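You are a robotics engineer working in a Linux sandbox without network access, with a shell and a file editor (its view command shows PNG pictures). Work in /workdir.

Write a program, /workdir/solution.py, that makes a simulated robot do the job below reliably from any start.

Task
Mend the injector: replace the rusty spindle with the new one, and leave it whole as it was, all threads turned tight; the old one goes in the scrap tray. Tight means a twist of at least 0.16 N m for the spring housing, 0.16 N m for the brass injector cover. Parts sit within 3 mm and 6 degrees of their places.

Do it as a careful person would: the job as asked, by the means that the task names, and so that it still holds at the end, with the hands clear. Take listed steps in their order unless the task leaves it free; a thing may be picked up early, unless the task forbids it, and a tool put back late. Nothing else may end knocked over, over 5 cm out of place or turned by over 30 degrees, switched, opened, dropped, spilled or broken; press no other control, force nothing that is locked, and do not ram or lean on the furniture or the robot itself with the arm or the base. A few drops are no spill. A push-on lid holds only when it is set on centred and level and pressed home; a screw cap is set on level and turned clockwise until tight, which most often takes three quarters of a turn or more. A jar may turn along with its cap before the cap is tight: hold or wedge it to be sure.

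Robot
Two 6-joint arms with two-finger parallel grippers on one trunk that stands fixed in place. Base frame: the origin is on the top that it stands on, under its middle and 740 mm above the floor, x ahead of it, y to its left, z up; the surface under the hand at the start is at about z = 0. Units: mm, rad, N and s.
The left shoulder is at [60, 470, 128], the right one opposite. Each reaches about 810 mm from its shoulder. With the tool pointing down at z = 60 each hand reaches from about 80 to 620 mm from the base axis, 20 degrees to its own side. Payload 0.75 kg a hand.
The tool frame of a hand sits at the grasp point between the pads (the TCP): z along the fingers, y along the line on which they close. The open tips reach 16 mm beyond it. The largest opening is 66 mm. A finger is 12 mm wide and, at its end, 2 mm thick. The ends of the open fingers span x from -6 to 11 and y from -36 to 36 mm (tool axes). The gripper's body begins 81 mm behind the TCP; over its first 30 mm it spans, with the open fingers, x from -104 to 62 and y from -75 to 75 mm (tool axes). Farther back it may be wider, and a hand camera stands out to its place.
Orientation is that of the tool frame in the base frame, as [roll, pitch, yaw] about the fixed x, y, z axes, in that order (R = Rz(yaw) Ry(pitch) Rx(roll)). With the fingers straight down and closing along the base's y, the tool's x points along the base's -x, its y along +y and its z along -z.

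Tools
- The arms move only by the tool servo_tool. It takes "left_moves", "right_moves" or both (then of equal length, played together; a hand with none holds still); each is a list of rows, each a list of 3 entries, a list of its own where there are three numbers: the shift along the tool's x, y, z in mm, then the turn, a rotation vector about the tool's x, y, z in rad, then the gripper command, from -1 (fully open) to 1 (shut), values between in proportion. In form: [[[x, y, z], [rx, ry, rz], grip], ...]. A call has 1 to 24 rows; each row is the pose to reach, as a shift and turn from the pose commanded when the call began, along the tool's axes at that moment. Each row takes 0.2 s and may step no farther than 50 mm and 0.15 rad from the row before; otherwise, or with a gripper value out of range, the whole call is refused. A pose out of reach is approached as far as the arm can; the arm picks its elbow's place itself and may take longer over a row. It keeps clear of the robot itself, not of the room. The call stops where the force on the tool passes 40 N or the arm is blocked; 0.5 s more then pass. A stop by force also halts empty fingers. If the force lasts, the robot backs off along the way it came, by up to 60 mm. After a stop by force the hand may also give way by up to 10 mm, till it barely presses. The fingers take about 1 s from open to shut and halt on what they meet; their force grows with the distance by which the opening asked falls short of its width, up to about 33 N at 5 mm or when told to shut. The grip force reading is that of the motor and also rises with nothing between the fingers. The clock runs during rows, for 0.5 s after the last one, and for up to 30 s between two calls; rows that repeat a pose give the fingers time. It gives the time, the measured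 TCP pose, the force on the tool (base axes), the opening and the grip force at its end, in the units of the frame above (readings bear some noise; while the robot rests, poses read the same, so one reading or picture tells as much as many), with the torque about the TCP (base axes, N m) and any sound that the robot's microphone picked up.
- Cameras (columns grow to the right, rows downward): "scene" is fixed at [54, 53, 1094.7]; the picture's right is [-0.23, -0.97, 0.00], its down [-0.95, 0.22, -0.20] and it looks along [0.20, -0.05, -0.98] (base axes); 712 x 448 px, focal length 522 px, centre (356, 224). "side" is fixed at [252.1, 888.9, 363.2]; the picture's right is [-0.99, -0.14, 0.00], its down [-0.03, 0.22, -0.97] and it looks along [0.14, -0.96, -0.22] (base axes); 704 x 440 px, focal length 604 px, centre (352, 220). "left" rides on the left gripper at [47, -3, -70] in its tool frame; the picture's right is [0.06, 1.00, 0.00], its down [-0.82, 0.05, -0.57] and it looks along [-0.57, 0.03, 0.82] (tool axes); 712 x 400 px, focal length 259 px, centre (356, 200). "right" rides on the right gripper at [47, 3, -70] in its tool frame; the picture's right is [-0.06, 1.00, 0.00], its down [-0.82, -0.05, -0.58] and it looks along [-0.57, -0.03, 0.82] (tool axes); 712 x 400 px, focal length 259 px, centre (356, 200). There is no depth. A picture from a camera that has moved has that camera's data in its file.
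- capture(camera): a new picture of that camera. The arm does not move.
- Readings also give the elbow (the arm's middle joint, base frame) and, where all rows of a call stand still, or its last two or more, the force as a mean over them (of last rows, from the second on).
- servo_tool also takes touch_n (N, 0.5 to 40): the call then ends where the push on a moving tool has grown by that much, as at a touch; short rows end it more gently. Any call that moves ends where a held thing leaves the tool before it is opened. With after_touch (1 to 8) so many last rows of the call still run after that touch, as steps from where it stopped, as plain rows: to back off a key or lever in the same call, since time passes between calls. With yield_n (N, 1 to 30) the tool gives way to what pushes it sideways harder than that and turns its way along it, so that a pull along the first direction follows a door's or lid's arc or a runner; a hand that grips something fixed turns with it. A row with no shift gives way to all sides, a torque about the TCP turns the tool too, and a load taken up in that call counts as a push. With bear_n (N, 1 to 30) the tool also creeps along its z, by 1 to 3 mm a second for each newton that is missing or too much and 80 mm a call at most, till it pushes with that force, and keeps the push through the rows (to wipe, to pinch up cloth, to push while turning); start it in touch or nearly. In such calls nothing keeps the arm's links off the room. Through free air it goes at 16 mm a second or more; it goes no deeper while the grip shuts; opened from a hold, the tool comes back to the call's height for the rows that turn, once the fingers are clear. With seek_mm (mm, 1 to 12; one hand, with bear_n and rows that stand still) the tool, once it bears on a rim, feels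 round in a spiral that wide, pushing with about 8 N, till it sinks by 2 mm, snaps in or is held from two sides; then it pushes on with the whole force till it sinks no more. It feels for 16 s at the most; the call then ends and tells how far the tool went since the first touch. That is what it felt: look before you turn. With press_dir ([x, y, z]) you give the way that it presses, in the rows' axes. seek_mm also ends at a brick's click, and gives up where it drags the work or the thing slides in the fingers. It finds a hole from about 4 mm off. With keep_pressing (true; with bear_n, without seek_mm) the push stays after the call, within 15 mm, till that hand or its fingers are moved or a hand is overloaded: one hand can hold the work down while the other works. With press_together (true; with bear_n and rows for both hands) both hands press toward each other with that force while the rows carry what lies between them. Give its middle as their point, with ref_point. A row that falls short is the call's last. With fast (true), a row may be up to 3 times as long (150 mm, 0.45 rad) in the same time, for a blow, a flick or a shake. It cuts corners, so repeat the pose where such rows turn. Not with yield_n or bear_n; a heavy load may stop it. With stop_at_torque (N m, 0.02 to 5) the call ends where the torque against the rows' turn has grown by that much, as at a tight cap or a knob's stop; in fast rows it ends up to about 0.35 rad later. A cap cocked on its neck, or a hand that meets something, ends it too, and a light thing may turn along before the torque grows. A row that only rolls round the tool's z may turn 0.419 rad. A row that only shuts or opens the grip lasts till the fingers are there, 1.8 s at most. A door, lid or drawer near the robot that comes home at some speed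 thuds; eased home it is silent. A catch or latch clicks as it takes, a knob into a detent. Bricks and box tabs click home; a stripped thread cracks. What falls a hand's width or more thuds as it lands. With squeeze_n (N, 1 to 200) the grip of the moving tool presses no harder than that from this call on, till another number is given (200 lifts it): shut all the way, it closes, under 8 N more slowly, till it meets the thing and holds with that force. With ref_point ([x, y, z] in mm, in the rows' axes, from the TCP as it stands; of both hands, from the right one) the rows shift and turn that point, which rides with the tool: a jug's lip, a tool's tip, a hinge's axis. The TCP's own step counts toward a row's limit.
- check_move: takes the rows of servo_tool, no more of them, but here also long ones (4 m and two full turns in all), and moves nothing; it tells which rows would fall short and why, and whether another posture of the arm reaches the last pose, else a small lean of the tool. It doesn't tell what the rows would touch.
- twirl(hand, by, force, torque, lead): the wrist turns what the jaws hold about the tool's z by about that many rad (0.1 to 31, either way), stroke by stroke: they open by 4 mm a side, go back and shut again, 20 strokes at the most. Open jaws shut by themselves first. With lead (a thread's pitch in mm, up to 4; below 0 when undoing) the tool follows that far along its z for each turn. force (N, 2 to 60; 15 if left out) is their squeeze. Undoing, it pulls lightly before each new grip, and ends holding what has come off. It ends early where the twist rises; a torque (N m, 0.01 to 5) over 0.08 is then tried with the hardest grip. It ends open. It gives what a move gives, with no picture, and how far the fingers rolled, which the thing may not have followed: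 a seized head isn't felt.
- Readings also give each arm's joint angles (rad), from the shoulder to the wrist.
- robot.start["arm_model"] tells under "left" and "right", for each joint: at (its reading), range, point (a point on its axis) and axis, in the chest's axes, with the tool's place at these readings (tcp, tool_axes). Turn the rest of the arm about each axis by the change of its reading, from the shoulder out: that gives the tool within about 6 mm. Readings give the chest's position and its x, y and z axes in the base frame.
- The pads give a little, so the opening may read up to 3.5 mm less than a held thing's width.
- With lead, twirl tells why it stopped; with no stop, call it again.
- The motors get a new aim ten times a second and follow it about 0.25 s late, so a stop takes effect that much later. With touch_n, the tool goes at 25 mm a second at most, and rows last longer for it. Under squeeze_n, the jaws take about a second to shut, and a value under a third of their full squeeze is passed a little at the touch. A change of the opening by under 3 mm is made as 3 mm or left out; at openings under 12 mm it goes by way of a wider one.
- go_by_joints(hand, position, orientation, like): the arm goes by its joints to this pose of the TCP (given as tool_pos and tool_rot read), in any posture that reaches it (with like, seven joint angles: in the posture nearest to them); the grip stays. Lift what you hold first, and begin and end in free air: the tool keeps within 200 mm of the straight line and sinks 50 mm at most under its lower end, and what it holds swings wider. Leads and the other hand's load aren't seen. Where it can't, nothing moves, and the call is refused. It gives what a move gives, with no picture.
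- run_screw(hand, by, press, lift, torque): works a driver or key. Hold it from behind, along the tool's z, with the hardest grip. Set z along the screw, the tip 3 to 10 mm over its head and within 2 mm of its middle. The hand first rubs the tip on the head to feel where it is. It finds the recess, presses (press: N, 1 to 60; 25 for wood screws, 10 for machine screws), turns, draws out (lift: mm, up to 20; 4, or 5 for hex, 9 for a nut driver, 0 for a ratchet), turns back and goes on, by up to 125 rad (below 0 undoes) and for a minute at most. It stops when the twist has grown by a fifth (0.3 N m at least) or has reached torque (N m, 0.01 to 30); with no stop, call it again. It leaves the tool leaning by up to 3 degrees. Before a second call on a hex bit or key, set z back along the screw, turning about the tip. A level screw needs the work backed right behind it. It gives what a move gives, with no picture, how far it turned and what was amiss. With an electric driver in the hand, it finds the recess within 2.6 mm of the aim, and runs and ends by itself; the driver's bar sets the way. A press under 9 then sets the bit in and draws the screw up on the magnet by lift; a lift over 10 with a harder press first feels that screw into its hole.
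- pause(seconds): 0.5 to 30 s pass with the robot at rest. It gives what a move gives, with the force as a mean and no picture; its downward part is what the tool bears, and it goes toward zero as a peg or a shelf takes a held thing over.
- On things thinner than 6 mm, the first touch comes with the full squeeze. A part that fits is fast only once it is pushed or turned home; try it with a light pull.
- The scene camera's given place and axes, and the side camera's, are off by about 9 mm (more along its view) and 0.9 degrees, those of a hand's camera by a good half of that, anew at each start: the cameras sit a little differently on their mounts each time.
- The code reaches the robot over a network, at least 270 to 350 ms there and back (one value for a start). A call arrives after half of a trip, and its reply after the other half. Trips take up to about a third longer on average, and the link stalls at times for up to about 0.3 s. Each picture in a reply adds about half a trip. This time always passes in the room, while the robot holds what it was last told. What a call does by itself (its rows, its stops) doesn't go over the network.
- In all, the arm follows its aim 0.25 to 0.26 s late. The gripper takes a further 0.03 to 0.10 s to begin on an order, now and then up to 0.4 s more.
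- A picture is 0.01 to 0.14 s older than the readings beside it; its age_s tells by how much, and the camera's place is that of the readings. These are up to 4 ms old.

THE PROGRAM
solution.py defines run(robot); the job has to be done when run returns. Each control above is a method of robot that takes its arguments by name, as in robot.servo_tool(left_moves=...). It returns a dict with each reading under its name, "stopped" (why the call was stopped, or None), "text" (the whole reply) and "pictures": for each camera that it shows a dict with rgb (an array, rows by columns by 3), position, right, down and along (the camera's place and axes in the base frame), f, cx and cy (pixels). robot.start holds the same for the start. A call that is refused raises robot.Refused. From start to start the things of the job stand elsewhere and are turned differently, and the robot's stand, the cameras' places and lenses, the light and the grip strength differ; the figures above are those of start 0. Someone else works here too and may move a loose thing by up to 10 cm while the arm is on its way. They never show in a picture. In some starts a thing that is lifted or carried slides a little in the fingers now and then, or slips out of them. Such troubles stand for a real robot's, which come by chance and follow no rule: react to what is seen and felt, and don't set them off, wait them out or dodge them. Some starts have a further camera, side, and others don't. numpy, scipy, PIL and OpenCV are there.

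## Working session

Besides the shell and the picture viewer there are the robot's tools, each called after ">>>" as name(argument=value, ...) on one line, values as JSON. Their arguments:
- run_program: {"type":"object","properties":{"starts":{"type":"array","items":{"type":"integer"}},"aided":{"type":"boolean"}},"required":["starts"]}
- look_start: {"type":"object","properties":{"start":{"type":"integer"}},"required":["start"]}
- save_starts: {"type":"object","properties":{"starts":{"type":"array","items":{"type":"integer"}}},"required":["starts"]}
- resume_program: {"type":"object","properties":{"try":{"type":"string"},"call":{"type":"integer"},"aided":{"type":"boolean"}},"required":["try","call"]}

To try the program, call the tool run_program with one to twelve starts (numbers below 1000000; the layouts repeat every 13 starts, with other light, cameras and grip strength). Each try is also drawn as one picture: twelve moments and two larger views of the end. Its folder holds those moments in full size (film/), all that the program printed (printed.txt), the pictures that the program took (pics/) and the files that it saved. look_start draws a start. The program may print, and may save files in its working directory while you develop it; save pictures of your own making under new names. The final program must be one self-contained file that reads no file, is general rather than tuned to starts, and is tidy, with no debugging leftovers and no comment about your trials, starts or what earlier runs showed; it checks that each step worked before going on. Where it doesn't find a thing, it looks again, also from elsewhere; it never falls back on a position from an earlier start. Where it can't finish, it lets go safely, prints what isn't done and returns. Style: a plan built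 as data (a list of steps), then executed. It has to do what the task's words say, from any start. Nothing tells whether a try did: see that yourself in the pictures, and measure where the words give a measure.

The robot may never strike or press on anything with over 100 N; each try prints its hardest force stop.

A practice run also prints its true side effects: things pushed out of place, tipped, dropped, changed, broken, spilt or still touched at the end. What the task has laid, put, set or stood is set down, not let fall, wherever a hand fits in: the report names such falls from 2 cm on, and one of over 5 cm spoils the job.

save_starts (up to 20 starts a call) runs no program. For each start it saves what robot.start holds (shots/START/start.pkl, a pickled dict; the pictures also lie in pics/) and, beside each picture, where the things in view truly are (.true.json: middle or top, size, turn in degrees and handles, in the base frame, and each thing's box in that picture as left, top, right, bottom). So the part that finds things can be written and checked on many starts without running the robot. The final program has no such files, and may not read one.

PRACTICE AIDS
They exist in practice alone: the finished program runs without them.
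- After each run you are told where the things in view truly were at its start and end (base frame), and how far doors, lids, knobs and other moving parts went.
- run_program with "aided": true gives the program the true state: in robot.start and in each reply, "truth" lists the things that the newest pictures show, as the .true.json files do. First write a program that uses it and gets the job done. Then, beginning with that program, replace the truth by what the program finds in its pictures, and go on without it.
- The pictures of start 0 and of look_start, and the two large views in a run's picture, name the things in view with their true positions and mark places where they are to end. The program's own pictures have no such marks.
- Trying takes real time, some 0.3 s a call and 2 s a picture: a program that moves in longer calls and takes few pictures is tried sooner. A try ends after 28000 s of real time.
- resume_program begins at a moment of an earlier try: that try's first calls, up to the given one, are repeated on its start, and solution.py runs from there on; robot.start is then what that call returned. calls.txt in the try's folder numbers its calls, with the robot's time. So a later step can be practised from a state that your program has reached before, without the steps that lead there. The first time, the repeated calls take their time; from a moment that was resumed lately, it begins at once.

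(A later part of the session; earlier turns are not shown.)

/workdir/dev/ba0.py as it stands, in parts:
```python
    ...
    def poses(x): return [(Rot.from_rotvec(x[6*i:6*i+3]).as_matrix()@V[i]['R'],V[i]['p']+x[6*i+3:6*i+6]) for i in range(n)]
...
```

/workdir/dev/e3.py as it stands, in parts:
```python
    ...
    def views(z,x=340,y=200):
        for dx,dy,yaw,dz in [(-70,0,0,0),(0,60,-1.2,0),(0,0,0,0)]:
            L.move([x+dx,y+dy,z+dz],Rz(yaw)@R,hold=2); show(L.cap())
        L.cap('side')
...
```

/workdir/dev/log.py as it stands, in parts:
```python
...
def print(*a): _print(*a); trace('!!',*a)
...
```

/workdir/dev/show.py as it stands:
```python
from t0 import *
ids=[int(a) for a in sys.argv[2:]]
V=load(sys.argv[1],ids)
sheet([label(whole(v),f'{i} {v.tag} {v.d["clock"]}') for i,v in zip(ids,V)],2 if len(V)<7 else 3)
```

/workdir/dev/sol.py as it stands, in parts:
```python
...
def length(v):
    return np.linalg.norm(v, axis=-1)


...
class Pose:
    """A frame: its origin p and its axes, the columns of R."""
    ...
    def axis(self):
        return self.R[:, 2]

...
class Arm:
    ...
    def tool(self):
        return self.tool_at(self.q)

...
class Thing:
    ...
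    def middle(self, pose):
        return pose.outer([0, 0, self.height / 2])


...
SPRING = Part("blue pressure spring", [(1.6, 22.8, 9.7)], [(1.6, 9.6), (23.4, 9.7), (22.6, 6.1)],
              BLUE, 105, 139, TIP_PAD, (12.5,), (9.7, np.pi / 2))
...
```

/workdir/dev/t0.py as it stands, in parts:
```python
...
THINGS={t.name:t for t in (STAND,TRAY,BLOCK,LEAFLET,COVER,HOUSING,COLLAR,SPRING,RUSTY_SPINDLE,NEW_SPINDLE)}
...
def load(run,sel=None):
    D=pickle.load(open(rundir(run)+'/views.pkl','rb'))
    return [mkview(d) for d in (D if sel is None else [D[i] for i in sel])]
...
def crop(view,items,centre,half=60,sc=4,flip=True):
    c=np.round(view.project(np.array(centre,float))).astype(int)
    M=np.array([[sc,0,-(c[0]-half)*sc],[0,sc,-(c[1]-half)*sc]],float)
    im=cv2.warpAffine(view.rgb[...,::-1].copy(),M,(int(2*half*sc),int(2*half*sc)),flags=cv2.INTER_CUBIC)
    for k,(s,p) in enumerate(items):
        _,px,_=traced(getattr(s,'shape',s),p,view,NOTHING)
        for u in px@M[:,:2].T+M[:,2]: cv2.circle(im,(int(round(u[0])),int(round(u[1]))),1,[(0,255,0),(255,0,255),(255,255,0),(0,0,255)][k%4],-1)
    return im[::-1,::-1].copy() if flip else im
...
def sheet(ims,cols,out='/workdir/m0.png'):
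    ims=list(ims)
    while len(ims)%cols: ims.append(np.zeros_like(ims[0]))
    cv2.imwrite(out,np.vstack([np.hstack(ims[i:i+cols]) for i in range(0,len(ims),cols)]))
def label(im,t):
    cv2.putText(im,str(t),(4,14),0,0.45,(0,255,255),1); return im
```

```bash
cd /workdir; grep -a -n "" runs/023_start25/log.txt | sed -n '/== fit the new spindle 0/,$p' | cut -c1-230 | grep -v "\[view\|notice" | head -32; echo; grep -a -n "" runs/023_start27/log.txt | sed -n '/== fit the cover 0/,$p' | cut -c1-230 | grep -v "\[view\|notice" | head -40; cat runs/023_start27/printed.txt | tail -20
```

```text
230:== fit the new spindle 0 608.00
234:refit new spindle [184.94  44.79  14.32] [0.05 0.03 0.18] 0.60 931
243:  way left 17.70 7.00 [-1.32  0.42  1.7  -0.09  1.09  2.09]
245:refit new spindle [185.46  45.75  14.33] [0.52 0.97 0.01] 0.63 294
247:refit new spindle [185.13  45.85  14.38] [-0.33  0.09  0.05] 0.65 279
248:closed new spindle 18.50 | true [-193. -144.   10.] tilt 98
250:measure new spindle [38.97 -0.8   3.54] [-0.25 -0.2   0.  ] [0.58, 0.53, 0.57, 0.61] 223
251:bias new spindle [ 0.11 -0.01 -0.19] [ 0.27 -1.55 -0.02]
253:measure new spindle [38.8  -0.9   3.29] [-0.21  0.45  0.  ] [0.64, 0.64, 0.63, 0.65] 223
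254:   ~reply 663.20 stopped in row 7 (left hand): the held thing left the tool; the commanded pose is now the measured one ['heard: thud', 'stopped in row 7 (left hand): the held thing left the tool; the commanded pose is now the
255:!! Trouble in the step 'fit the new spindle': the left arm was stopped: stopped in row 7 (left hand): the held thing left the tool; the commanded pose is now the measured one
256:== fit the new spindle 1 663.20
261:search new spindle [(array([390., -57.,  10.]), 0.4, np.float64(0.3)), (array([391., -13.,   9.]), 0.36, np.float64(0.22)), (array([388., -33.,  11.]), 0.42, np.float64(0.26))]
274:search new spindle [(array([-105.,  420.,   10.]), 0.46, 0.43), (array([376., 321.,  11.]), 0.48, 0.45), (array([375., 317.,  10.]), 0.53, 0.5)]
275:!! Trouble in the step 'fit the new spindle': the new spindle is out of reach
276:== fit the new spindle 2 753.30
281:search new spindle [(array([374., 317.,  10.]), 0.41, 0.39), (array([374., 319.,  10.]), 0.47, 0.46), (array([374., 317.,  11.]), 0.7, 0.68)]
282:!! Trouble in the step 'fit the new spindle': the new spindle is out of reach
283:== fit the new spindle 3 782.80
288:search new spindle [(array([374., 319.,  11.]), 0.47, 0.46), (array([375., 319.,  10.]), 0.45, 0.43), (array([375., 317.,  11.]), 0.72, 0.7)]
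289:!! Trouble in the step 'fit the new spindle': the new spindle is out of reach
290:== fit the new spindle 4 805.00
295:search new spindle [(array([375., 319.,  11.]), 0.46, 0.44), (array([375., 319.,  11.]), 0.44, 0.42), (array([375., 317.,  11.]), 0.7, 0.67)]
296:!! Trouble in the step 'fit the new spindle': the new spindle is out of reach
297:== fit the new spindle 5 827.90
302:search new spindle [(array([374., 319.,  10.]), 0.46, 0.44), (array([374., 317.,  10.]), 0.41, 0.4), (array([375., 317.,  11.]), 0.7, 0.68)]
303:!! Trouble in the step 'fit the new spindle': the new spindle is out of reach
304:== fit the new spindle 6 850.10
309:search new spindle [(array([374., 319.,  10.]), 0.47, 0.46), (array([375., 319.,  10.]), 0.45, 0.43), (array([375., 317.,  11.]), 0.69, 0.67)]
310:!! Trouble in the step 'fit the new spindle': the new spindle is out of reach
311:== put down what the hand holds 0 872.30
312:== withdraw the hand 0 877.90

449:== fit the cover 0 1072.20
453:refit brass injector cover [221.8  426.51  -0.09] [-0.3  -2.    1.19] 0.64 681
458:  way left 0.00 0.13 [-0.27 -0.48  2.61  0.11  1.04  0.02]
460:refit brass injector cover [222.32 426.45  -0.25] [ 0.52 -0.07 -0.16] 0.72 227
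462:refit brass injector cover [222.87 426.34  -0.24] [ 0.55 -0.11  0.01] 0.73 208
463:closed brass injector cover 46.90 | true [-21. 237.  40.] tilt 0
465:measure brass injector cover [-1.74  0.13 63.57] [-0.27 -0.85  0.  ] [0.77, 0.77, 0.76, 0.76] 159
466:bias brass injector cover [ 0.08 -0.   -0.16] [-0.52  0.25 -0.47]
467:   ~reply 1116.70 stopped in row 8 (left hand): the held thing left the tool; the commanded pose is now the measured one ['stopped in row 8 (left hand): the held thing left the tool; the commanded pose is now the measured one'
468:!! Trouble in the step 'fit the cover': the left arm was stopped: stopped in row 8 (left hand): the held thing left the tool; the commanded pose is now the measured one
469:== fit the cover 1 1116.70
474:search brass injector cover [(array([327.,  19.,  26.]), 0.51, np.float64(0.2)), (array([299., 221.,  24.]), 0.31, 0.28), (array([219., 426.,  41.]), 0.61, 0.59)]
478:refit brass injector cover [219.21 426.07   0.38] [ 0.08  0.13 -0.14] 0.62 681
483:  way left 0.00 2.39 [-0.27 -0.49  2.62  0.11  1.04 -0.51]
485:refit brass injector cover [219.56 426.24   0.26] [ 0.35  0.17 -0.11] 0.63 226
487:refit brass injector cover [219.95 426.19   0.19] [ 0.39 -0.05 -0.07] 0.69 212
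488:closed brass injector cover 47.30 | true [-23. 236.  40.] tilt 0
490:measure brass injector cover [-1.22 -0.   63.76] [ 0.07 -0.47 -0.  ] [0.74, 0.74, 0.74, 0.74] 162
491:bias brass injector cover [-0.07  0.01  0.14] [-0.33 -0.32  0.03]
493:measure brass injector cover [-1.25 -0.13 63.68] [ 0.   -0.04 -0.  ] [0.83, 0.83, 0.83, 0.83] 161
495:measure brass injector cover [-1.41 -0.56 63.72] [ 0.08 -0.02 -0.  ] [0.72, 0.72, 0.72, 0.72] 160
497:measure brass injector cover [-0.95 -0.27 63.44] [-0.22  0.21 -0.  ] [0.71, 0.71, 0.71, 0.72] 161
498:aligned brass injector cover [-0.17  0.03 72.15] | true [  0.   1. 191.] tilt 0
499:  want 136.00 [ -0.62   0.8  137.19]
500:  want 126.00 [ -0.26   0.65 128.3 ]
501:  want 116.00 [ -0.18   0.83 117.39]
502:  want 106.00 [  0.14   0.78 107.54]
503:  want 96.00 [-0.56  1.4  97.6 ]
504:  want 86.00 [-0.45  0.65 87.48]
505:  at thread [ 0.37 -0.85  5.81]
507:measure brass injector cover [-0.66  0.51 63.02] [-0.77 -0.01 -0.  ] [0.8, 0.8, 0.8, 0.8] 160
508:inserted brass injector cover [-0.36 -0.55  0.23] [-0.01 -0.    1.  ] | true [  0.   0. 119.] tilt 0
512:refit brass injector cover [234.63 188.44  78.96] [-0.61  0.03 -0.04] 0.66 682
516:== tighten the cover 0 1248.50
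520:refit brass injector cover [234.86 188.73  78.92] [ 0.23  0.28 -0.03] 0.69 681
525:refit brass injector cover [234.92 188.19  78.85] [ 0.06 -0.54 -0.07] 0.70 226
527:refit brass injector cover [235.04 188.14  78.95] [ 0.12 -0.04  0.09] 0.75 221
528:closed brass injector cover 46.90 | true [  0.   0. 119.] tilt 0
529:stroke 2.99 None -0.08 [234.74 188.6  139.68]
530:closed brass injector cover 46.90 | true [  0.   0. 118.] tilt 0
Trouble in the step 'draw the rusty spindle out': the left arm fell short
Trouble in the step 'fit the cover': the left arm was stopped: stopped in row 8 (left hand): the held thing left the tool; the commanded pose is now the measured one
The injector is mended.
```

```bash
cd /workdir; python3 dev/slips.py runs/02[123]_* 2>&1 | tail -40; cat dev/slips.py
```

```text
ns/022_start19 == fit the spring 0 931.60 | blue pressure spring [ 0.8 -0.1 -2.8] [-0.33 -1.45  0.  ] (0.73, 0.72) 113
ns/022_start20 == draw the rusty spindle out 0 481.60 | rusty spindle [-2.4  0.6  2.4] [-0.52 -0.74 -0.  ] (0.84, 0.84) 68
ns/022_start20 == fit the spring 0 685.80 | blue pressure spring [ 1.2  0.  -2.2] [-0.39  0.04 -0.  ] (0.81, 0.7) 130
ns/022_start21 == set the collar aside 0 366.20 | bronze spring collar [ 1.3  0.  -2.2] [-0.29  1.13  0.  ] (0.74, 0.74) 120
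ns/022_start21 == draw the rusty spindle out 0 496.90 | rusty spindle [-1.7  0.1  2.8] [ 0.03 -0.16 -0.  ] (0.81, 0.81) 74
ns/022_start23 == lay the rusty spindle in the scrap tray 0 552.20 | rusty spindle [1.6 0.4 2. ] [-0.47  1.94 -0.  ] (0.74, 0.63) 75
ns/022_start23 == fit the new spindle 0 620.90 | new spindle [ 1.3 -0.4 -2.5] [ 0.31 -0.14 -0.  ] (0.78, 0.78) 171
ns/022_start23 == fit the new spindle 0 620.90 | new spindle [ 1.1 -0.2 -2.5] [0.23 0.16 0.  ] (0.85, 0.85) 150
ns/022_start23 == fit the spring 0 721.50 | blue pressure spring [ 1.3 -0.1 -2.5] [-0.04 -0.2  -0.  ] (0.83, 0.77) 134
uns/022_start6 == fit the new spindle 2 834.60 | new spindle [-1.5  0.7  2. ] [-1.43 -4.37  0.  ] (0.66, 0.65) 245
uns/022_start6 == fit the spring 0 887.10 | blue pressure spring [ 0.3 -0.1  1.4] [ 0.8  6.7 -0. ] (0.65, 0.66) 163
ns/023_start25 == set the spring aside 0 442.00 | blue pressure spring [-4.  -1.4  3.7] [-0.51 -7.43 -0.  ] (0.69, 0.74, 0.66, 0.7) 93
ns/023_start25 == draw the rusty spindle out 0 510.40 | rusty spindle [-1.5  0.3  3. ] [-0.14  0.03  0.  ] (0.74, 0.74, 0.73, 0.74) 52
ns/023_start25 == lay the rusty spindle in the scrap tray 0 557.20 | rusty spindle [ 1.4 -1.   3.9] [0.87 3.53 0.  ] (0.73, 0.74, 0.7, 0.74) 57
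ns/023_start26 == fit the spring 0 693.60 | blue pressure spring [-2.5 -0.   6.7] [-0.03 -2.89  0.  ] (0.69, 0.66, 0.74, 0.56) 159
ns/023_start27 == lay the rusty spindle in the scrap tray 0 545.20 | rusty spindle [-12.7  -0.2   2.2] [ 0.33 -8.36 -0.02] (0.5, 0.5, 0.8, 0.45) 52
ns/023_start27 == fit the new spindle 0 606.40 | new spindle [-1.4 -0.3  4.5] [0.49 0.57 0.  ] (0.73, 0.74, 0.73, 0.74) 127
ns/023_start28 == set the spring aside 0 450.80 | blue pressure spring [ 2.4 -0.1 -5.9] [-0.34 -3.94 -0.  ] (0.76, 0.6, 0.76, 0.7) 104
ns/023_start28 == draw the rusty spindle out 0 521.90 | rusty spindle [3.2 0.9 8.9] [-0.95  5.7   0.  ] (0.63, 0.65, 0.63, 0.66) 80
ns/023_start28 == lay the rusty spindle in the scrap tray 0 566.40 | rusty spindle [ 0.2 -1.   2.3] [0.97 0.9  0.  ] (0.67, 0.6, 0.67, 0.6) 82
ns/023_start29 == draw the rusty spindle out 0 486.50 | rusty spindle [ 2.4  0.  -3.3] [-0.03  0.27  0.  ] (0.58, 0.58, 0.58, 0.58) 85
ns/023_start29 == lay the rusty spindle in the scrap tray 0 532.70 | rusty spindle [ -6.4  -1.9 -14. ] [ 1.5 -9.2 -0. ] (0.54, 0.64, 0.39, 0.28) 59
ns/023_start29 == fit the new spindle 0 587.50 | new spindle [ 8.9 -0.7 -2.4] [ 0.73  4.52 -0.  ] (0.63, 0.22, 0.36, 0.62) 98
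ns/023_start29 == fit the new spindle 0 587.50 | new spindle [ 3.3 -0.4  1.9] [ 0.31  3.14 -0.  ] (0.71, 0.34, 0.3, 0.58) 133
ns/023_start29 == fit the new spindle 1 659.40 | new spindle [18.3  1.9  3.6] [-0.7  18.03 -0.  ] (0.24, 0.53, 0.26, 0.44) 191
ns/023_start29 == fit the new spindle 1 659.40 | new spindle [-21.7  -0.   -7.2] [ -0.87 -19.85  -0.  ] (0.26, 0.53, 0.34, 0.27) 115
ns/023_start29 == fit the new spindle 1 659.40 | new spindle [8.9 2.7 1.4] [-2.53  6.84 -0.15] (0.3, 0.59, 0.72, 0.7) 141
ns/023_start29 == fit the new spindle 2 684.30 | new spindle [21.7 -2.8  3. ] [ 1.64 18.68 -0.  ] (0.26, 0.46, 0.27, 0.17) 207
ns/023_start29 == fit the new spindle 2 684.30 | new spindle [ 5.7  0.3 -2. ] [-0.01  3.96  0.  ] (0.33, 0.31, 0.21, 0.31) 219
ns/023_start29 == fit the new spindle 2 684.30 | new spindle [-1.   0.3  0.3] [-0.33  3.22  0.  ] (0.33, 0.3, 0.37, 0.32) 220
ns/023_start29 == put down what the hand holds 5 751.20 | new spindle [ 3.5 -2.4 -3. ] [1.84 5.68 0.  ] (0.16, 0.25, 0.23, 0.17) 219
ns/023_start30 == draw the rusty spindle out 0 516.60 | rusty spindle [-5.7 -2.8 -9.8] [ 2.49 -7.83 -0.15] (0.61, 0.61, 0.7, 0.62) 95
ns/023_start30 == fit the new spindle 0 631.10 | new spindle [ 3.8 -0.6 -1.7] [ 0.74  2.11 -0.  ] (0.71, 0.59, 0.71, 0.71) 201
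ns/023_start30 == fit the new spindle 0 631.10 | new spindle [ 2.3 -0.2 -3. ] [ 0.09  1.02 -0.  ] (0.74, 0.74, 0.74, 0.74) 162
ns/023_start30 == fit the collar 0 832.10 | bronze spring collar [0.3 0.  0. ] [-0.26  6.27  0.  ] (0.82, 0.82, 0.82, 0.82) 117
ns/023_start31 == draw the rusty spindle out 0 515.20 | rusty spindle [ 1.8  0.  -3.9] [ 0.09 -0.02  0.  ] (0.73, 0.74, 0.73, 0.74) 66
ns/023_start32 == set the spring aside 0 575.50 | blue pressure spring [ 1.4 -0.4 -2.7] [ 0.76 -0.87  0.  ] (0.74, 0.75, 0.7, 0.75) 163
ns/023_start37 == lay the rusty spindle in the scrap tray 0 563.20 | rusty spindle [ 3.  -0.1  2.4] [0.12 3.6  0.  ] (0.84, 0.84, 0.57, 0.84) 125
ns/023_start37 == fit the new spindle 0 631.60 | new spindle [-2.6  1.1 -6.2] [-1.17 -0.69  0.07] (0.59, 0.54, 0.68, 0.59) 118
ns/023_start37 == fit the new spindle 0 631.60 | new spindle [-0.9 -0.2 -7.5] [ 0.2  -7.79  0.  ] (0.65, 0.65, 0.65, 0.52) 109
import sys,re,numpy as np,glob
for d in sys.argv[1:]:
    last=None; tag=''
    for l in open(d+'/log.txt',errors='ignore'):
        if l.startswith('=='): tag=l.strip()
        if l.startswith('closed'): last=None
        m=re.match(r'measure (.*?) \[(.*?)\] \[(.*?)\] \[(.*?)\] (\d+)',l)
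        if m:
            p=np.array(m[2].split(),float); r=np.array(m[3].split(),float); s=eval(m[4])
            if last is not None and last[0]==m[1] and (np.linalg.norm(p-last[1])>2.5 or np.abs(r).max()>4) or max(s)<0.45: print(d[-14:],tag,'|',m[1],(p-last[1]).round(1) if last else None,r,s,m[5])
            last=(m[1],p)
```

```bash
cd /workdir; grep -a -n "" runs/024_start39/log.txt | sed -n '/== fit the collar 0/,/== fit the collar 2/p' | cut -c1-230 | grep -v "notice" | head -52; grep -a -n "" runs/024_start39/log.txt | sed -n '/== set the collar aside 1/,/== set the spring/p' | cut -c1-230 | grep -v "notice\|\[view" | head
```

```text
403:== fit the collar 0 1100.40
404:   [view 131]
405:   [view 132]
406:   [view 133]
407:refit bronze spring collar [442.45 344.07  10.31] [-0.04  0.25  0.14] 0.60 411
415:  way left 3.60 7.43 [ 0.02  0.54  1.69 -0.69  1.33 -0.83]
416:   [view 134]
417:refit bronze spring collar [442.86 344.18  10.3 ] [ 0.4   0.11 -0.01] 0.58 158
418:   [view 135]
419:refit bronze spring collar [442.52 344.35  10.28] [-0.34  0.18 -0.02] 0.52 158
420:closed bronze spring collar 19.30 | true [100. 142.  10.] tilt 90
421:   [view 136]
422:measure bronze spring collar [10.6  -0.64 12.31] [ 0.32 -2.72 -0.02] [0.68, 0.77, 0.76, 0.68, 0.67] 98
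423:bias bronze spring collar [ 1.33 -0.11 -2.69] [ 1.52 -0.78 -5.05]
424:   [view 137]
425:measure bronze spring collar [ 9.24 -0.4  15.35] [-0.32  0.31  0.  ] [0.8, 0.81, 0.81, 0.81, 0.62] 101
426:   [view 138]
427:measure bronze spring collar [ 8.28 -1.33 15.22] [-0.06 -5.54 -0.  ] [0.75, 0.74, 0.71, 0.73, 0.68] 101
428:   [view 139]
429:measure bronze spring collar [ 7.97 -1.04 15.62] [ 0.62 -0.17 -0.  ] [0.77, 0.77, 0.79, 0.77, 0.78] 100
430:aligned bronze spring collar [-0.1   0.03 11.9 ] | true [ -4.  -4. 145.] tilt 2
431:   [view 140]
432:measure bronze spring collar [ 2.53 -0.14 24.22] [ 2.2  13.49  0.  ] [0.42, 0.41, 0.47, 0.4, 0.46] 110
433:inserted bronze spring collar [-11.79  -8.89  -0.83] [-0.2  -0.1   0.98] | true [ -6.  -6. 138.] tilt 51
434:!! Trouble in the step 'fit the collar': the bronze spring collar did not slide on
435:== fit the collar 1 1178.50
436:   [view 141]
437:measure bronze spring collar [ 2.73  0.12 48.81] [-2.44  8.    0.  ] [0.31, 0.45, 0.45, 0.36, 0.5] 140
438:   [view 142]
439:measure bronze spring collar [ 4.21  0.9  46.38] [-0.45 -0.44  0.03] [0.45, 0.5, 0.43, 0.42, 0.42] 154
440:aligned bronze spring collar [-0.46 -0.28 11.63] | true [-14. -25. 159.] tilt 30
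441:   [view 143]
442:measure bronze spring collar [ 6.51  0.37 41.59] [ 0.12 -3.63 -0.  ] [0.54, 0.53, 0.55, 0.44, 0.55] 158
443:inserted bronze spring collar [-2.28 -4.6   1.15] [-0.04 -0.04  1.  ] | true [-13. -24. 149.] tilt 31
444:   ~moved 1214.20 bronze spring collar [328.0, 175.0, 148.0] -> [65.0, 178.0, 11.0] 90 tool [327.73 169.91 154.83]
445:   ~moved 1215.90 bronze spring collar [65.0, 178.0, 11.0] -> [-336.0, 1397.0, -699.0] 121 tool [327.63 169.89 155.04]
446:   ~reply 1215.90 None ['heard: thud, thud, thud']
447:   ~moved 1219.90 bronze spring collar [-336.0, 1397.0, -699.0] -> [-2453.0, 3397.0, -734.0] 0 tool [346.12 205.74 180.52]
448:   [view 144]
449:   [view 145]
450:   [view 146]
451:refit bronze spring collar [347.33 205.01 130.16] [0.53 0.36 0.16] 0.39 468
452:!! Trouble in the step 'fit the collar': the bronze spring collar is not where it was
453:== fit the collar 2 1233.20
144:== set the collar aside 1 448.50
149:search bronze spring collar [(array([445., 349.,  10.]), 0.64, 0.6), (array([445., 349.,  10.]), 0.66, 0.61), (array([445., 349.,  10.]), 0.65, 0.61)]
153:search bronze spring collar [(array([482., 273.,   9.]), 0.47, 0.35), (array([445., 349.,  10.]), 0.57, 0.53), (array([444., 348.,  10.]), 0.61, 0.56)]
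154:== set the spring aside 0 494.30
```

```bash
cd /workdir/dev; cat > t20.py <<'E'
from t0 import *
run=sys.argv[1]; th=THINGS[sys.argv[2]]; ids=[int(a) for a in sys.argv[3:]]
ims=[];ims2=[]
for i,v in zip(ids,load(run,ids)):
    p=v.poses.get(th)
    if v.d['held']: p=v.tool@Pose(*v.d['held'][1:])
    c=th.middle(p) if p else np.array(v.truth[th.name]['centre'])
    half=max(25,int(v.f*th.height*0.5/length(c-v.camera.p)*1.3+v.f*14/length(c-v.camera.p)))
    ims.append(label(cv2.resize(crop(v,[],c,half,4),(240,240),interpolation=cv2.INTER_AREA),i)); ims2.append(cv2.resize(crop(v,[(th,p)] if p else [],c,half,4),(240,240),interpolation=cv2.INTER_AREA))
sheet(ims+ims2,len(ids))
E
python3 t20.py 024_start39 "bronze spring collar" 131 132 133 134 135 137 139
```

```text
(no output)
```

View /workdir/m0.png

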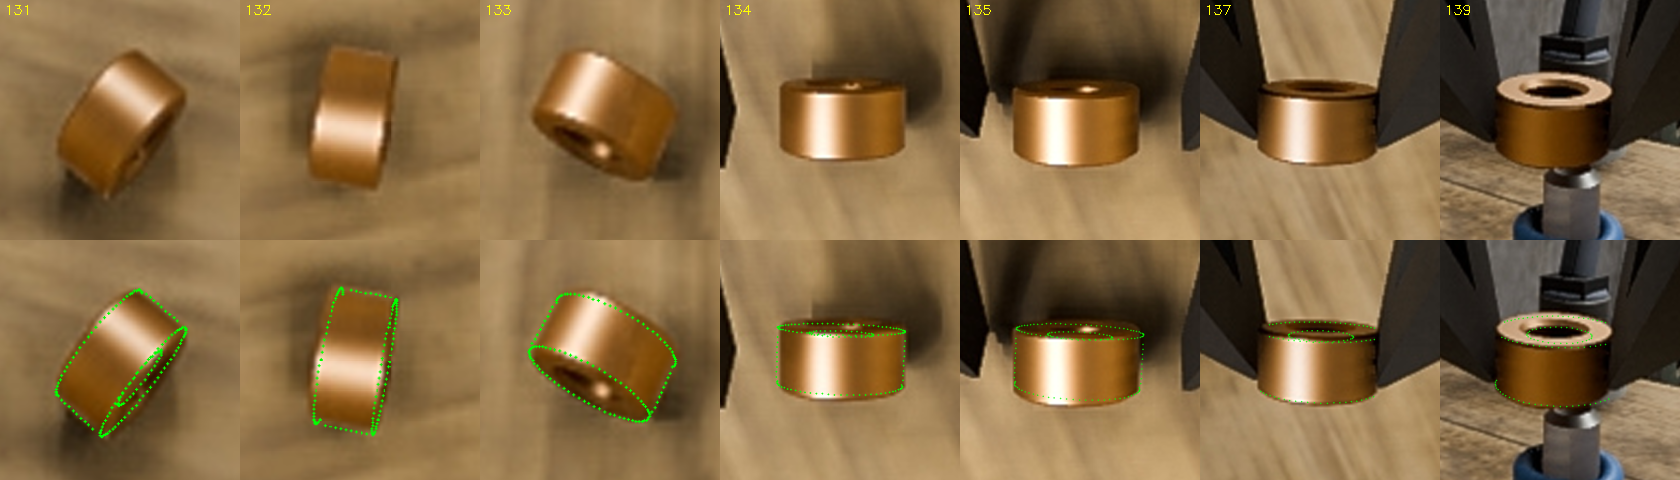

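```bash
cd /workdir/dev; cat > t21.py <<'E'
from t0 import *
import glob,os
# list views in which a part truly lies and is near
out=[]
for r in sorted(glob.glob('/workdir/runs/024_*')):
    if not os.path.exists(r+'/views.pkl'): continue
    D=pickle.load(open(r+'/views.pkl','rb'))
    for n in ('brass injector cover','spring housing','blue pressure spring'):
        ids=[i for i,d in enumerate(D) if n in d['truth'] and d['truth'][n]['tilt']>45 and n in d['poses'] and not d['held'] and length(d['tool'][0][:2]-d['poses'][n][0][:2])<90 and d['tool'][0][2]<140]
        if ids: print(os.path.basename(r),n,ids[:14], {k:v for k,v in D[ids[0]]['truth'][n].items() if k not in('name','box')})
E
python3 t21.py
```

```text
024_start34 brass injector cover [34, 35, 36, 44, 53, 118, 119, 120, 121, 122, 129, 130, 131, 132] {'centre': [277.0, 294.0, 24.0], 'size': [48.0, 48.0, 80.0], 'yaw': 13.0, 'tilt': 90, 'foot_top_z': [-9.0, 57.0]}
024_start34 blue pressure spring [102, 103, 104, 105, 106, 107, 108, 109] {'centre': [260.0, 80.0, 10.0], 'size': [20.0, 20.0, 25.0], 'yaw': 176.0, 'tilt': 90, 'foot_top_z': [0.0, 20.0]}
024_start35 brass injector cover [158, 159, 160, 161, 162, 163, 164, 165] {'centre': [193.0, 63.0, 24.0], 'size': [48.0, 48.0, 80.0], 'yaw': 14.0, 'tilt': 90, 'foot_top_z': [-2.0, 50.0]}
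024_start36 brass injector cover [34, 35, 36, 44, 140, 169, 170, 171, 172, 173, 180, 181, 182, 183] {'centre': [374.0, 89.0, 24.0], 'size': [48.0, 48.0, 80.0], 'yaw': 31.0, 'tilt': 90, 'foot_top_z': [-4.0, 52.0]}
024_start36 blue pressure spring [180, 181, 182, 183, 184, 185, 186, 187, 195, 196, 197, 202, 203, 204] {'centre': [320.0, 56.0, 10.0], 'size': [20.0, 20.0, 25.0], 'yaw': -85.0, 'tilt': 90, 'foot_top_z': [0.0, 20.0]}
024_start38 brass injector cover [54, 55, 56, 105, 106, 107, 166, 167, 168, 169, 170, 172, 173, 174] {'centre': [360.0, -36.0, 23.0], 'size': [48.0, 48.0, 80.0], 'yaw': 150.0, 'tilt': 90, 'foot_top_z': [-10.0, 57.0]}
024_start39 blue pressure spring [65, 66, 67, 110, 111, 112, 113, 114, 118, 119, 120, 121, 122] {'centre': [413.0, 267.0, 10.0], 'size': [20.0, 20.0, 25.0], 'yaw': 18.0, 'tilt': 90, 'foot_top_z': [-3.0, 23.0]}
024_start40 spring housing [150, 151, 152, 153, 154, 155, 156, 157, 187, 189, 194, 196, 201, 203] {'centre': [159.0, 90.0, 32.0], 'size': [36.0, 36.0, 64.0], 'yaw': -164.0, 'tilt': 180, 'foot_top_z': [0.0, 64.0]}
024_start41 brass injector cover [34, 35, 36, 37, 38, 39, 40, 41, 42, 55, 56, 57, 164, 165] {'centre': [331.0, 195.0, 23.0], 'size': [48.0, 48.0, 80.0], 'yaw': -69.0, 'tilt': 90, 'foot_top_z': [-5.0, 52.0]}
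024_start41 blue pressure spring [86, 87, 88, 117, 118, 119, 120, 121, 122, 123, 124, 141, 142, 143] {'centre': [314.0, 123.0, 10.0], 'size': [20.0, 20.0, 25.0], 'yaw': -63.0, 'tilt': 90, 'foot_top_z': [-2.0, 22.0]}
024_start42 brass injector cover [34, 35, 36, 44] {'centre': [200.0, 285.0, 24.0], 'size': [48.0, 48.0, 80.0], 'yaw': -134.0, 'tilt': 90, 'foot_top_z': [-9.0, 57.0]}
024_start42 blue pressure spring [108, 109, 115, 116, 122, 123, 129, 130, 136, 137, 143, 144, 150, 151] {'centre': [293.0, 69.0, 10.0], 'size': [20.0, 20.0, 25.0], 'yaw': 33.0, 'tilt': 90, 'foot_top_z': [-4.0, 24.0]}
```

```bash
cd /workdir/dev; python3 t20.py 024_start40 "spring housing" 150 151 152 153 155 194 196; cp ../m0.png ../m1.png; python3 t20.py 024_start35 "brass injector cover" 158 159 160 161 162 163 164;  python3 -c "
import cv2,numpy as np
cv2.imwrite('/workdir/m0.png',np.vstack([cv2.imread('/workdir/m1.png'),cv2.imread('/workdir/m0.png')]))"
```

```text
(no output)
```

View /workdir/m0.png

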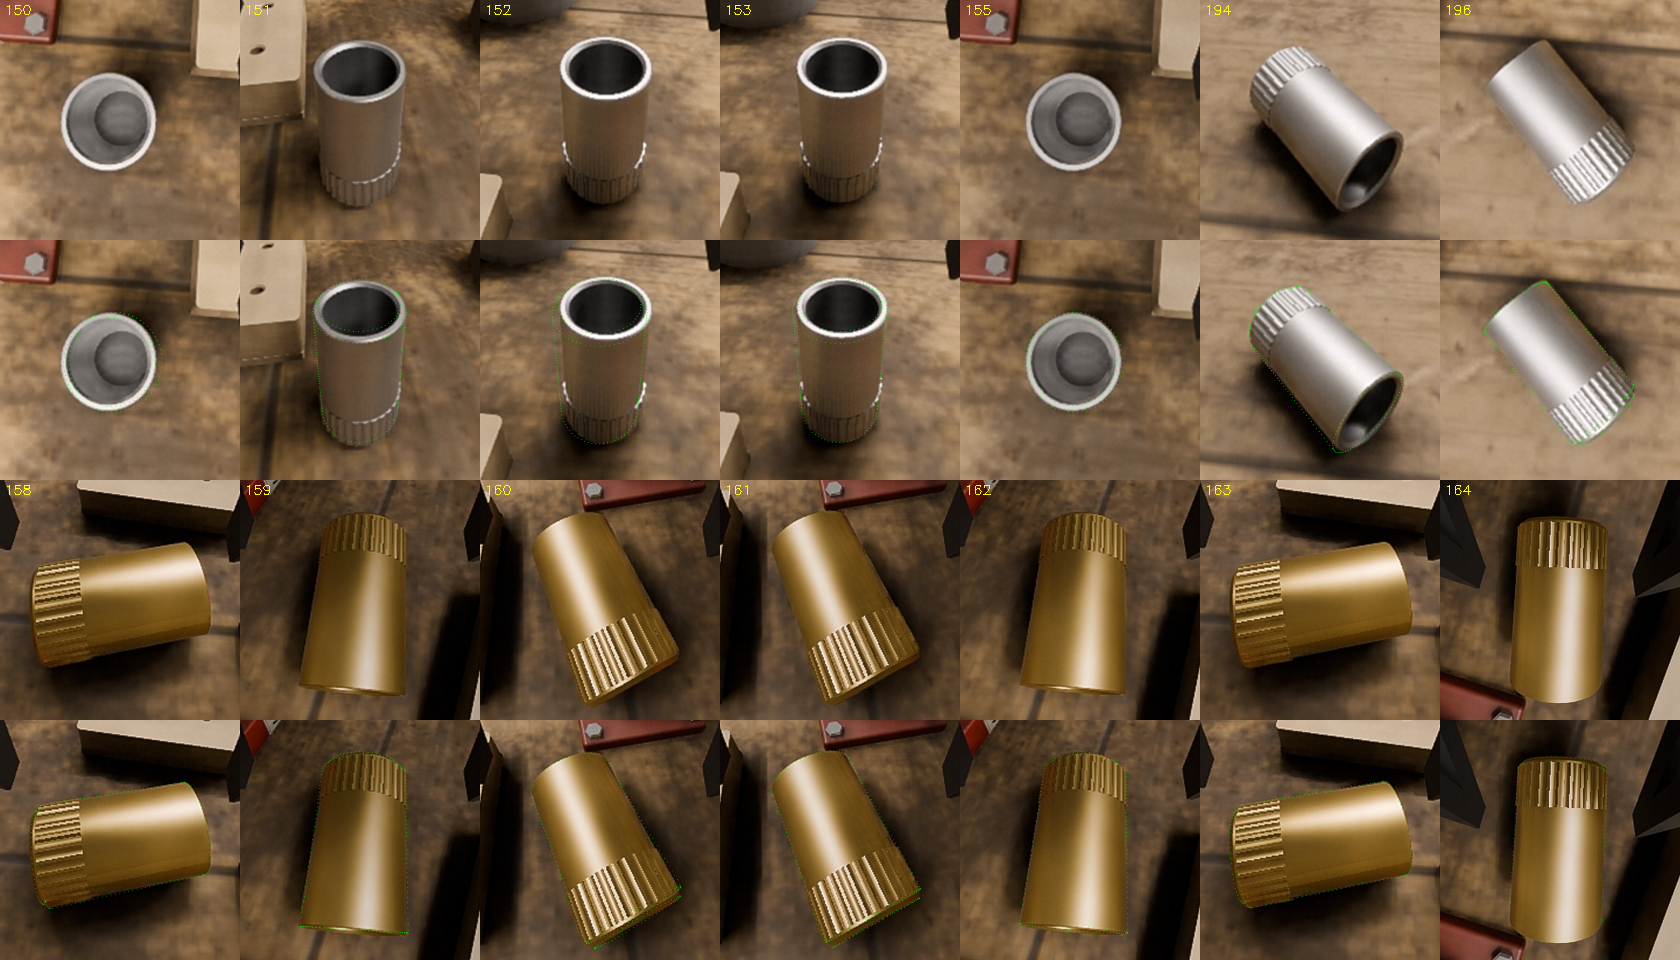

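```bash
cd /workdir/dev; python3 - <<'E'
from t0 import *
V=load('024_start36',[195,196])+load('024_start42',[115,116])
ims=[]
for v in V:
    c=SPRING.middle(v.poses[SPRING]) if SPRING in v.poses else np.array(v.truth[SPRING.name]['centre'])
    ims.append(crop(v,[(t,p) for t,p in v.poses.items()],c,100,2))
sheet(ims,4)
for v in V[::2]: print({t.name:(t.middle(p).round().tolist(),p.R[:,0].round(2).tolist() if not isinstance(t,Part) else p.axis.round(2).tolist()) for t,p in v.poses.items()})
E
```

```text
{'leaflet': ([525.0, 183.0, 133.0], [0.11, -0.99, 0.0]), 'scrap tray': ([274.0, -21.0, 16.0], [0.01, 1.0, 0.0]), 'injector': ([184.0, 198.0, 48.0], [0.01, 1.0, 0.0]), 'spindle block': ([153.0, -1.0, 16.0], [0.01, 1.0, 0.0]), 'new spindle': ([184.0, 198.0, 102.0], [0.0, 0.0, 1.0]), 'spring housing': ([324.0, 198.0, 32.0], [0.0, 0.0, 1.0]), 'brass injector cover': ([323.0, 330.0, 24.0], [0.5, -0.87, 0.0]), 'bronze spring collar': ([391.0, 199.0, 7.0], [0.0, 0.0, 1.0]), 'rusty spindle': ([276.0, -19.0, 15.0], [0.26, 0.95, -0.14]), 'blue pressure spring': ([313.0, 53.0, 10.0], [1.0, 0.08, -0.03])}
{'leaflet': ([376.0, 259.0, 133.0], [-0.29, -0.96, 0.0]), 'scrap tray': ([210.0, -82.0, 17.0], [0.05, 1.0, 0.0]), 'injector': ([128.0, 141.0, 48.0], [0.03, 1.0, 0.0]), 'spindle block': ([92.0, -58.0, 17.0], [0.04, 1.0, 0.0]), 'new spindle': ([127.0, 141.0, 102.0], [0.0, 0.0, 1.0]), 'bronze spring collar': ([216.0, 191.0, 5.0], [0.0, 0.0, 1.0]), 'spring housing': ([246.0, 321.0, 32.0], [0.0, 0.0, 1.0]), 'brass injector cover': ([193.0, 273.0, 24.0], [0.7, -0.72, -0.01]), 'rusty spindle': ([198.0, -66.0, 15.0], [-0.35, 0.93, -0.14]), 'blue pressure spring': ([278.0, 55.0, 10.0], [0.51, -0.86, -0.0])}
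```

View /workdir/m0.png

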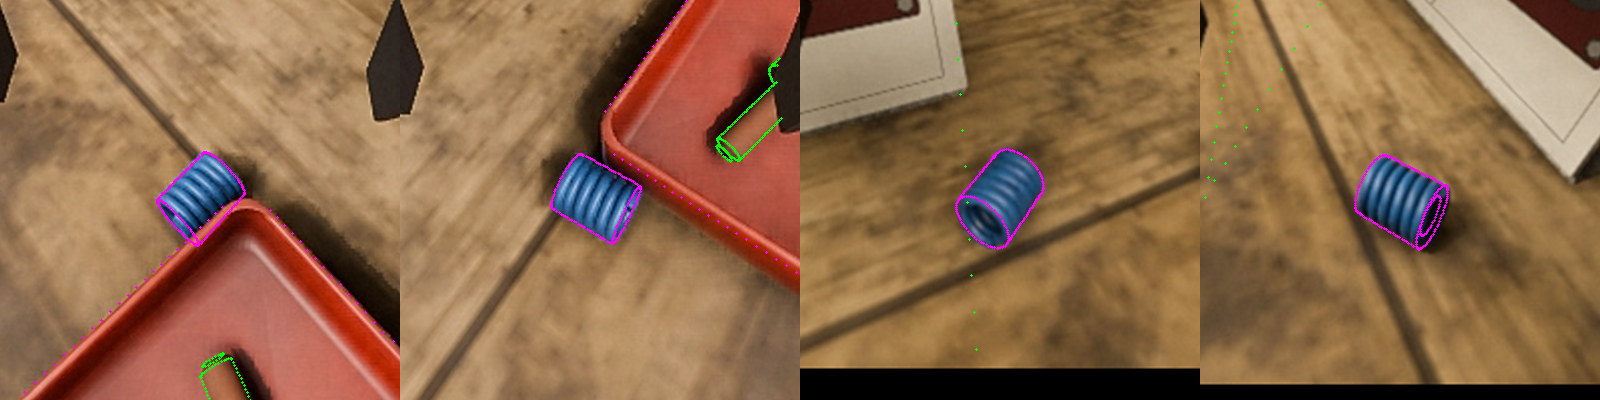

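```bash
cd /workdir; grep -a -n "" runs/024_start39/log.txt | sed -n '/== fit the collar 7/,/== fit the collar 9/p' | cut -c1-250 | grep -v "notice" | head -30; grep -a "right" runs/024_start39/calls.txt | tail -3 | cut -c1-300; grep -a -n "" runs/024_start39/log.txt | sed -n '/== fit the collar 3/,/== fit the collar 4/p' | cut -c1-250 | grep -v "notice\|\[view" | tail -14
```

```text
726:== fit the collar 7 2436.60
727:   [view 355]
728:   [view 356]
729:   [view 357]
730:   [view 358]
731:search bronze spring collar [(array([ 760., -294.,   10.]), 0.3, 0.29), (array([ 758., -253.,   11.]), 0.31, 0.29), (array([359., 134.,  14.]), 0.65, np.float64(0.38))]
732:   [view 359]
733:   [view 360]
734:   [view 361]
735:   [view 362]
736:   [view 363]
737:   [view 364]
738:   [view 365]
739:   [view 366]
740:   ~reply 2510.50 stopped in row 13 (right hand): the arm was blocked; the commanded pose is now the measured one ['the right forearm leant on something, up to 28 N', 'stops so far: 1', 'stopped in row 13 (right hand): the arm was blocked; the co
741:!! Trouble in the step 'fit the collar': the right arm was stopped: stopped in row 13 (right hand): the arm was blocked; the commanded pose is now the measured one
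742:== fit the collar 8 2510.50
743:   [view 367]
744:   [view 368]
745:   [view 369]
746:   [view 370]
747:search bronze spring collar [(array([ 758., -252.,   10.]), 0.31, 0.29), (array([ 759., -252.,   10.]), 0.36, 0.34), (array([355., 133.,  14.]), 0.65, np.float64(0.38))]
748:   [view 371]
749:   [view 372]
750:   [view 373]
751:   [view 374]
752:   [view 375]
753:   [view 376]
754:   [view 377]
755:   [view 378]
568:search bronze spring collar [(array([ 705., -321.,   11.]), 0.4, 0.37), (array([395., 164.,  11.]), 0.32, 0.31), (array([394., 254.,  21.]), 0.31, 0.3)]
580:search bronze spring collar [(array([483., 240.,   9.]), 0.4, 0.39), (array([394., 254.,  21.]), 0.3, 0.3), (array([393., 196.,  10.]), 0.4, 0.39)]
584:search bronze spring collar [(array([441.,   5.,  15.]), 0.63, 0.48), (array([466., 268.,  10.]), 0.92, 0.62), (array([467., 268.,  11.]), 0.92, 0.62)]
585:relay brass injector cover left [447.23 384.77   0.  ] [0. 0. 1.] 0.38
589:refit brass injector cover [478.7  254.37  -0.05] [-0.39 -0.12  0.11] 0.72 674
597:  way left 0.25 0.07 [-0.47  0.47  1.46 -0.04  1.23  0.04]
599:refit brass injector cover [479.09 254.49  -0.26] [ 0.39  0.12 -0.2 ] 0.80 228
601:refit brass injector cover [479.33 254.51  -0.42] [ 0.24  0.02 -0.16] 0.72 213
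602:closed brass injector cover 46.80 | true [132.  48.  40.] tilt 0
604:measure brass injector cover [-0.65  0.06 62.9 ] [-0.02 -0.29  0.  ] [0.75, 0.75, 0.75, 0.75, 0.65] 152
605:bias brass injector cover [ 0.16 -0.01 -0.33] [-0.55 -0.37 -0.67]
606:   ~reply 1880.30 stopped in row 10 (left hand): the held thing left the tool; the commanded pose is now the measured one ['stopped in row 10 (left hand): the held thing left the tool; the commanded pose is now the measured one']
607:!! Trouble in the step 'fit the collar': the left arm was stopped: stopped in row 10 (left hand): the held thing left the tool; the commanded pose is now the measured one
608:== fit the collar 4 1880.30
```

View /workdir/start0/pics/000_scene.png

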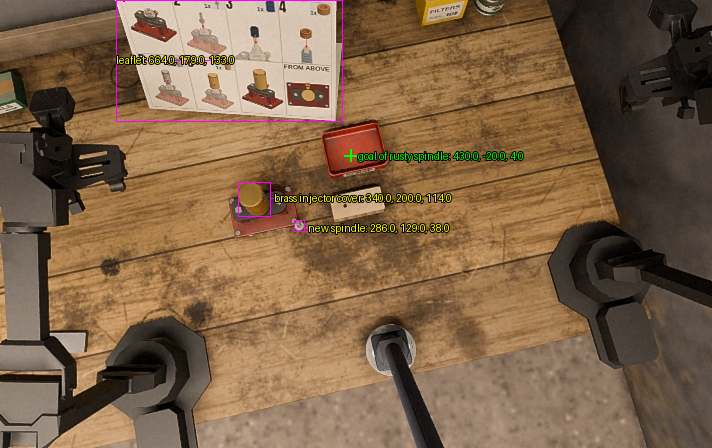

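```bash
cd /workdir; grep -a -n "" runs/024_start41/log.txt | sed -n '/== fit the collar 0/,/== fit the collar 5/p' | cut -c1-210 | grep -v "notice" | grep -v "\[view" | head -64; grep -a -n "" runs/024_start41/log.txt | sed -n '/== fit the collar 3/,/== fit the collar 5/p' | grep "\[view" | tail -3
```

```text
428:== fit the collar 0 1155.60
432:refit bronze spring collar [253.44 133.92   0.38] [-4.49  0.15  0.39] 0.15 465
433:!! Trouble in the step 'fit the collar': the bronze spring collar is not where it was
434:== fit the collar 1 1174.20
439:search bronze spring collar [(array([271., 132.,   9.]), 0.48, 0.44), (array([204., 229.,   9.]), 0.44, 0.4), (array([269., 128.,   5.]), 0.87, 0.82)]
443:search bronze spring collar [(array([307., 186.,  12.]), 0.47, 0.4), (array([307., 190.,   7.]), 0.51, 0.45), (array([324., 168.,  13.]), 0.52, 0.41)]
444:relay brass injector cover left [328.09  78.52  24.  ] [-0.5   0.87  0.  ] 10.22
448:refit brass injector cover [376.43 214.8   22.78] [0.06 0.11 0.24] 0.63 462
450:search leaflet [(array([482., 191., 133.]), 0.62, 0.47), (array([472., 689., 133.]), 0.84, 0.46), (array([462., 294., 134.]), 0.91, 0.68)]
457:  way left 6.00 3.13 [-0.85  0.26  1.94  0.02  0.95 -1.27]
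459:refit brass injector cover [375.95 215.82  22.71] [-0.48  1.03 -0.07] 0.60 234
461:refit brass injector cover [375.97 216.    22.67] [ 0.02  0.17 -0.04] 0.57 231
462:closed brass injector cover 46.60 | true [191.  -5.  23.] tilt 90
464:measure brass injector cover [-61.54   0.44   5.53] [-0.72 -1.2   0.  ] [0.69, 0.7, 0.7, 0.69, 0.7] 174
465:bias brass injector cover [ 0.24 -0.01 -0.26] [ 0.01  0.53 -0.5 ]
467:measure brass injector cover [-61.87   0.57   6.08] [-0.66 -0.03 -0.  ] [0.64, 0.64, 0.62, 0.62, 0.64] 181
469:measure brass injector cover [-61.81   0.62   5.84] [-1.31 -0.04  0.  ] [0.69, 0.67, 0.7, 0.67, 0.69] 182
470:   ~moved 1276.90 bronze spring collar [260.0, 123.0, 6.0] -> [257.0, 121.0, 6.0] 0 tool [296.74 132.36  26.06]
471:down brass injector cover [-0.11  0.25 -0.5 ] | true [159. -91.  24.] tilt 90
472:   ~moved 1279.50 bronze spring collar [257.0, 121.0, 6.0] -> [252.0, 118.0, 6.0] 0 tool [297.23 132.06  26.06]
473:   ~moved 1279.50 brass injector cover [299.0, 109.0, 24.0] -> [293.0, 106.0, 24.0] 90 tool [297.23 132.06  26.06]
474:!! Trouble in the step 'fit the collar': the bronze spring collar was hemmed in
475:== fit the collar 2 1283.10
479:refit bronze spring collar [307.11 189.58   7.9 ] [-4.16 -2.7   0.4 ] 0.23 444
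480:!! Trouble in the step 'fit the collar': the bronze spring collar is not where it was
481:== fit the collar 3 1307.70
486:search bronze spring collar [(array([261., 126.,   6.]), 0.49, 0.43), (array([282., 143.,  13.]), 0.61, 0.51), (array([225., -48.,  15.]), 0.65, np.float64(0.23))]
490:search bronze spring collar [(array([272., 128.,  12.]), 0.5, 0.43), (array([286., 144.,  10.]), 0.59, 0.48), (array([281., 140.,  13.]), 0.61, 0.5)]
491:relay brass injector cover left [338.09 178.52  24.  ] [-0.5   0.87  0.  ] 13.99
495:refit brass injector cover [322.5   75.69  23.83] [-5.53 -3.1  -0.17] 0.67 586
503:  way left 8.40 4.07 [-0.99  0.7   1.28 -0.01  1.71  0.04]
505:refit brass injector cover [322.35  76.11  23.92] [-0.15  0.43  0.09] 0.71 174
507:refit brass injector cover [321.67  75.93  23.71] [-0.68 -0.18 -0.22] 0.76 147
508:   ~moved 1392.00 bronze spring collar [251.0, 117.0, 6.0] -> [255.0, 115.0, 6.0] 0 tool [291.13 128.23  23.4 ]
509:closed brass injector cover 45.90 | true [153. -95.  25.] tilt 89
511:measure brass injector cover [-52.76   1.33 -30.96] [ 0.77  0.38 -0.  ] [0.73, 0.71, 0.6, 0.73, 0.6] 106
512:bias brass injector cover [ 1.36 -0.05 -1.28] [ 0.21  1.16 -2.55]
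514:measure brass injector cover [-46.54   0.34 -47.93] [ -0.27 -15.65  -0.  ] [0.36, 0.57, 0.17, 0.41, 0.6] 49
515:!! Trouble in the step 'fit the collar': the hand has no room to place the brass injector cover
516:== fit the collar 4 1398.50
518:measure brass injector cover [-26.43  -0.58 -72.7 ] [ -0.69 -20.32  -0.  ] [0.71, 0.74, 0.62, 0.39, 0.89] 33
519:   ~force 1409.10 [-9.5, 6.5, 27.7] [321.23 247.08  63.16]
520:   ~reply 1410.70 stopped in row 4 (left hand): the force on the tool passed its limit at 53 N (the readings are from after the stop); the commanded pose is now the measured one ['stops so far: 1, the harde
521:!! Trouble in the step 'fit the collar': the left arm was stopped: stopped in row 4 (left hand): the force on the tool passed its limit at 53 N (the readings are from after the stop); the commanded pose is 
522:== fit the collar 5 1410.70
510:   [view 187]
513:   [view 188]
517:   [view 189]
```

```bash
cd /workdir/dev; python3 show.py 024_start41 186 187 188 189
```

```text
(no output)
```

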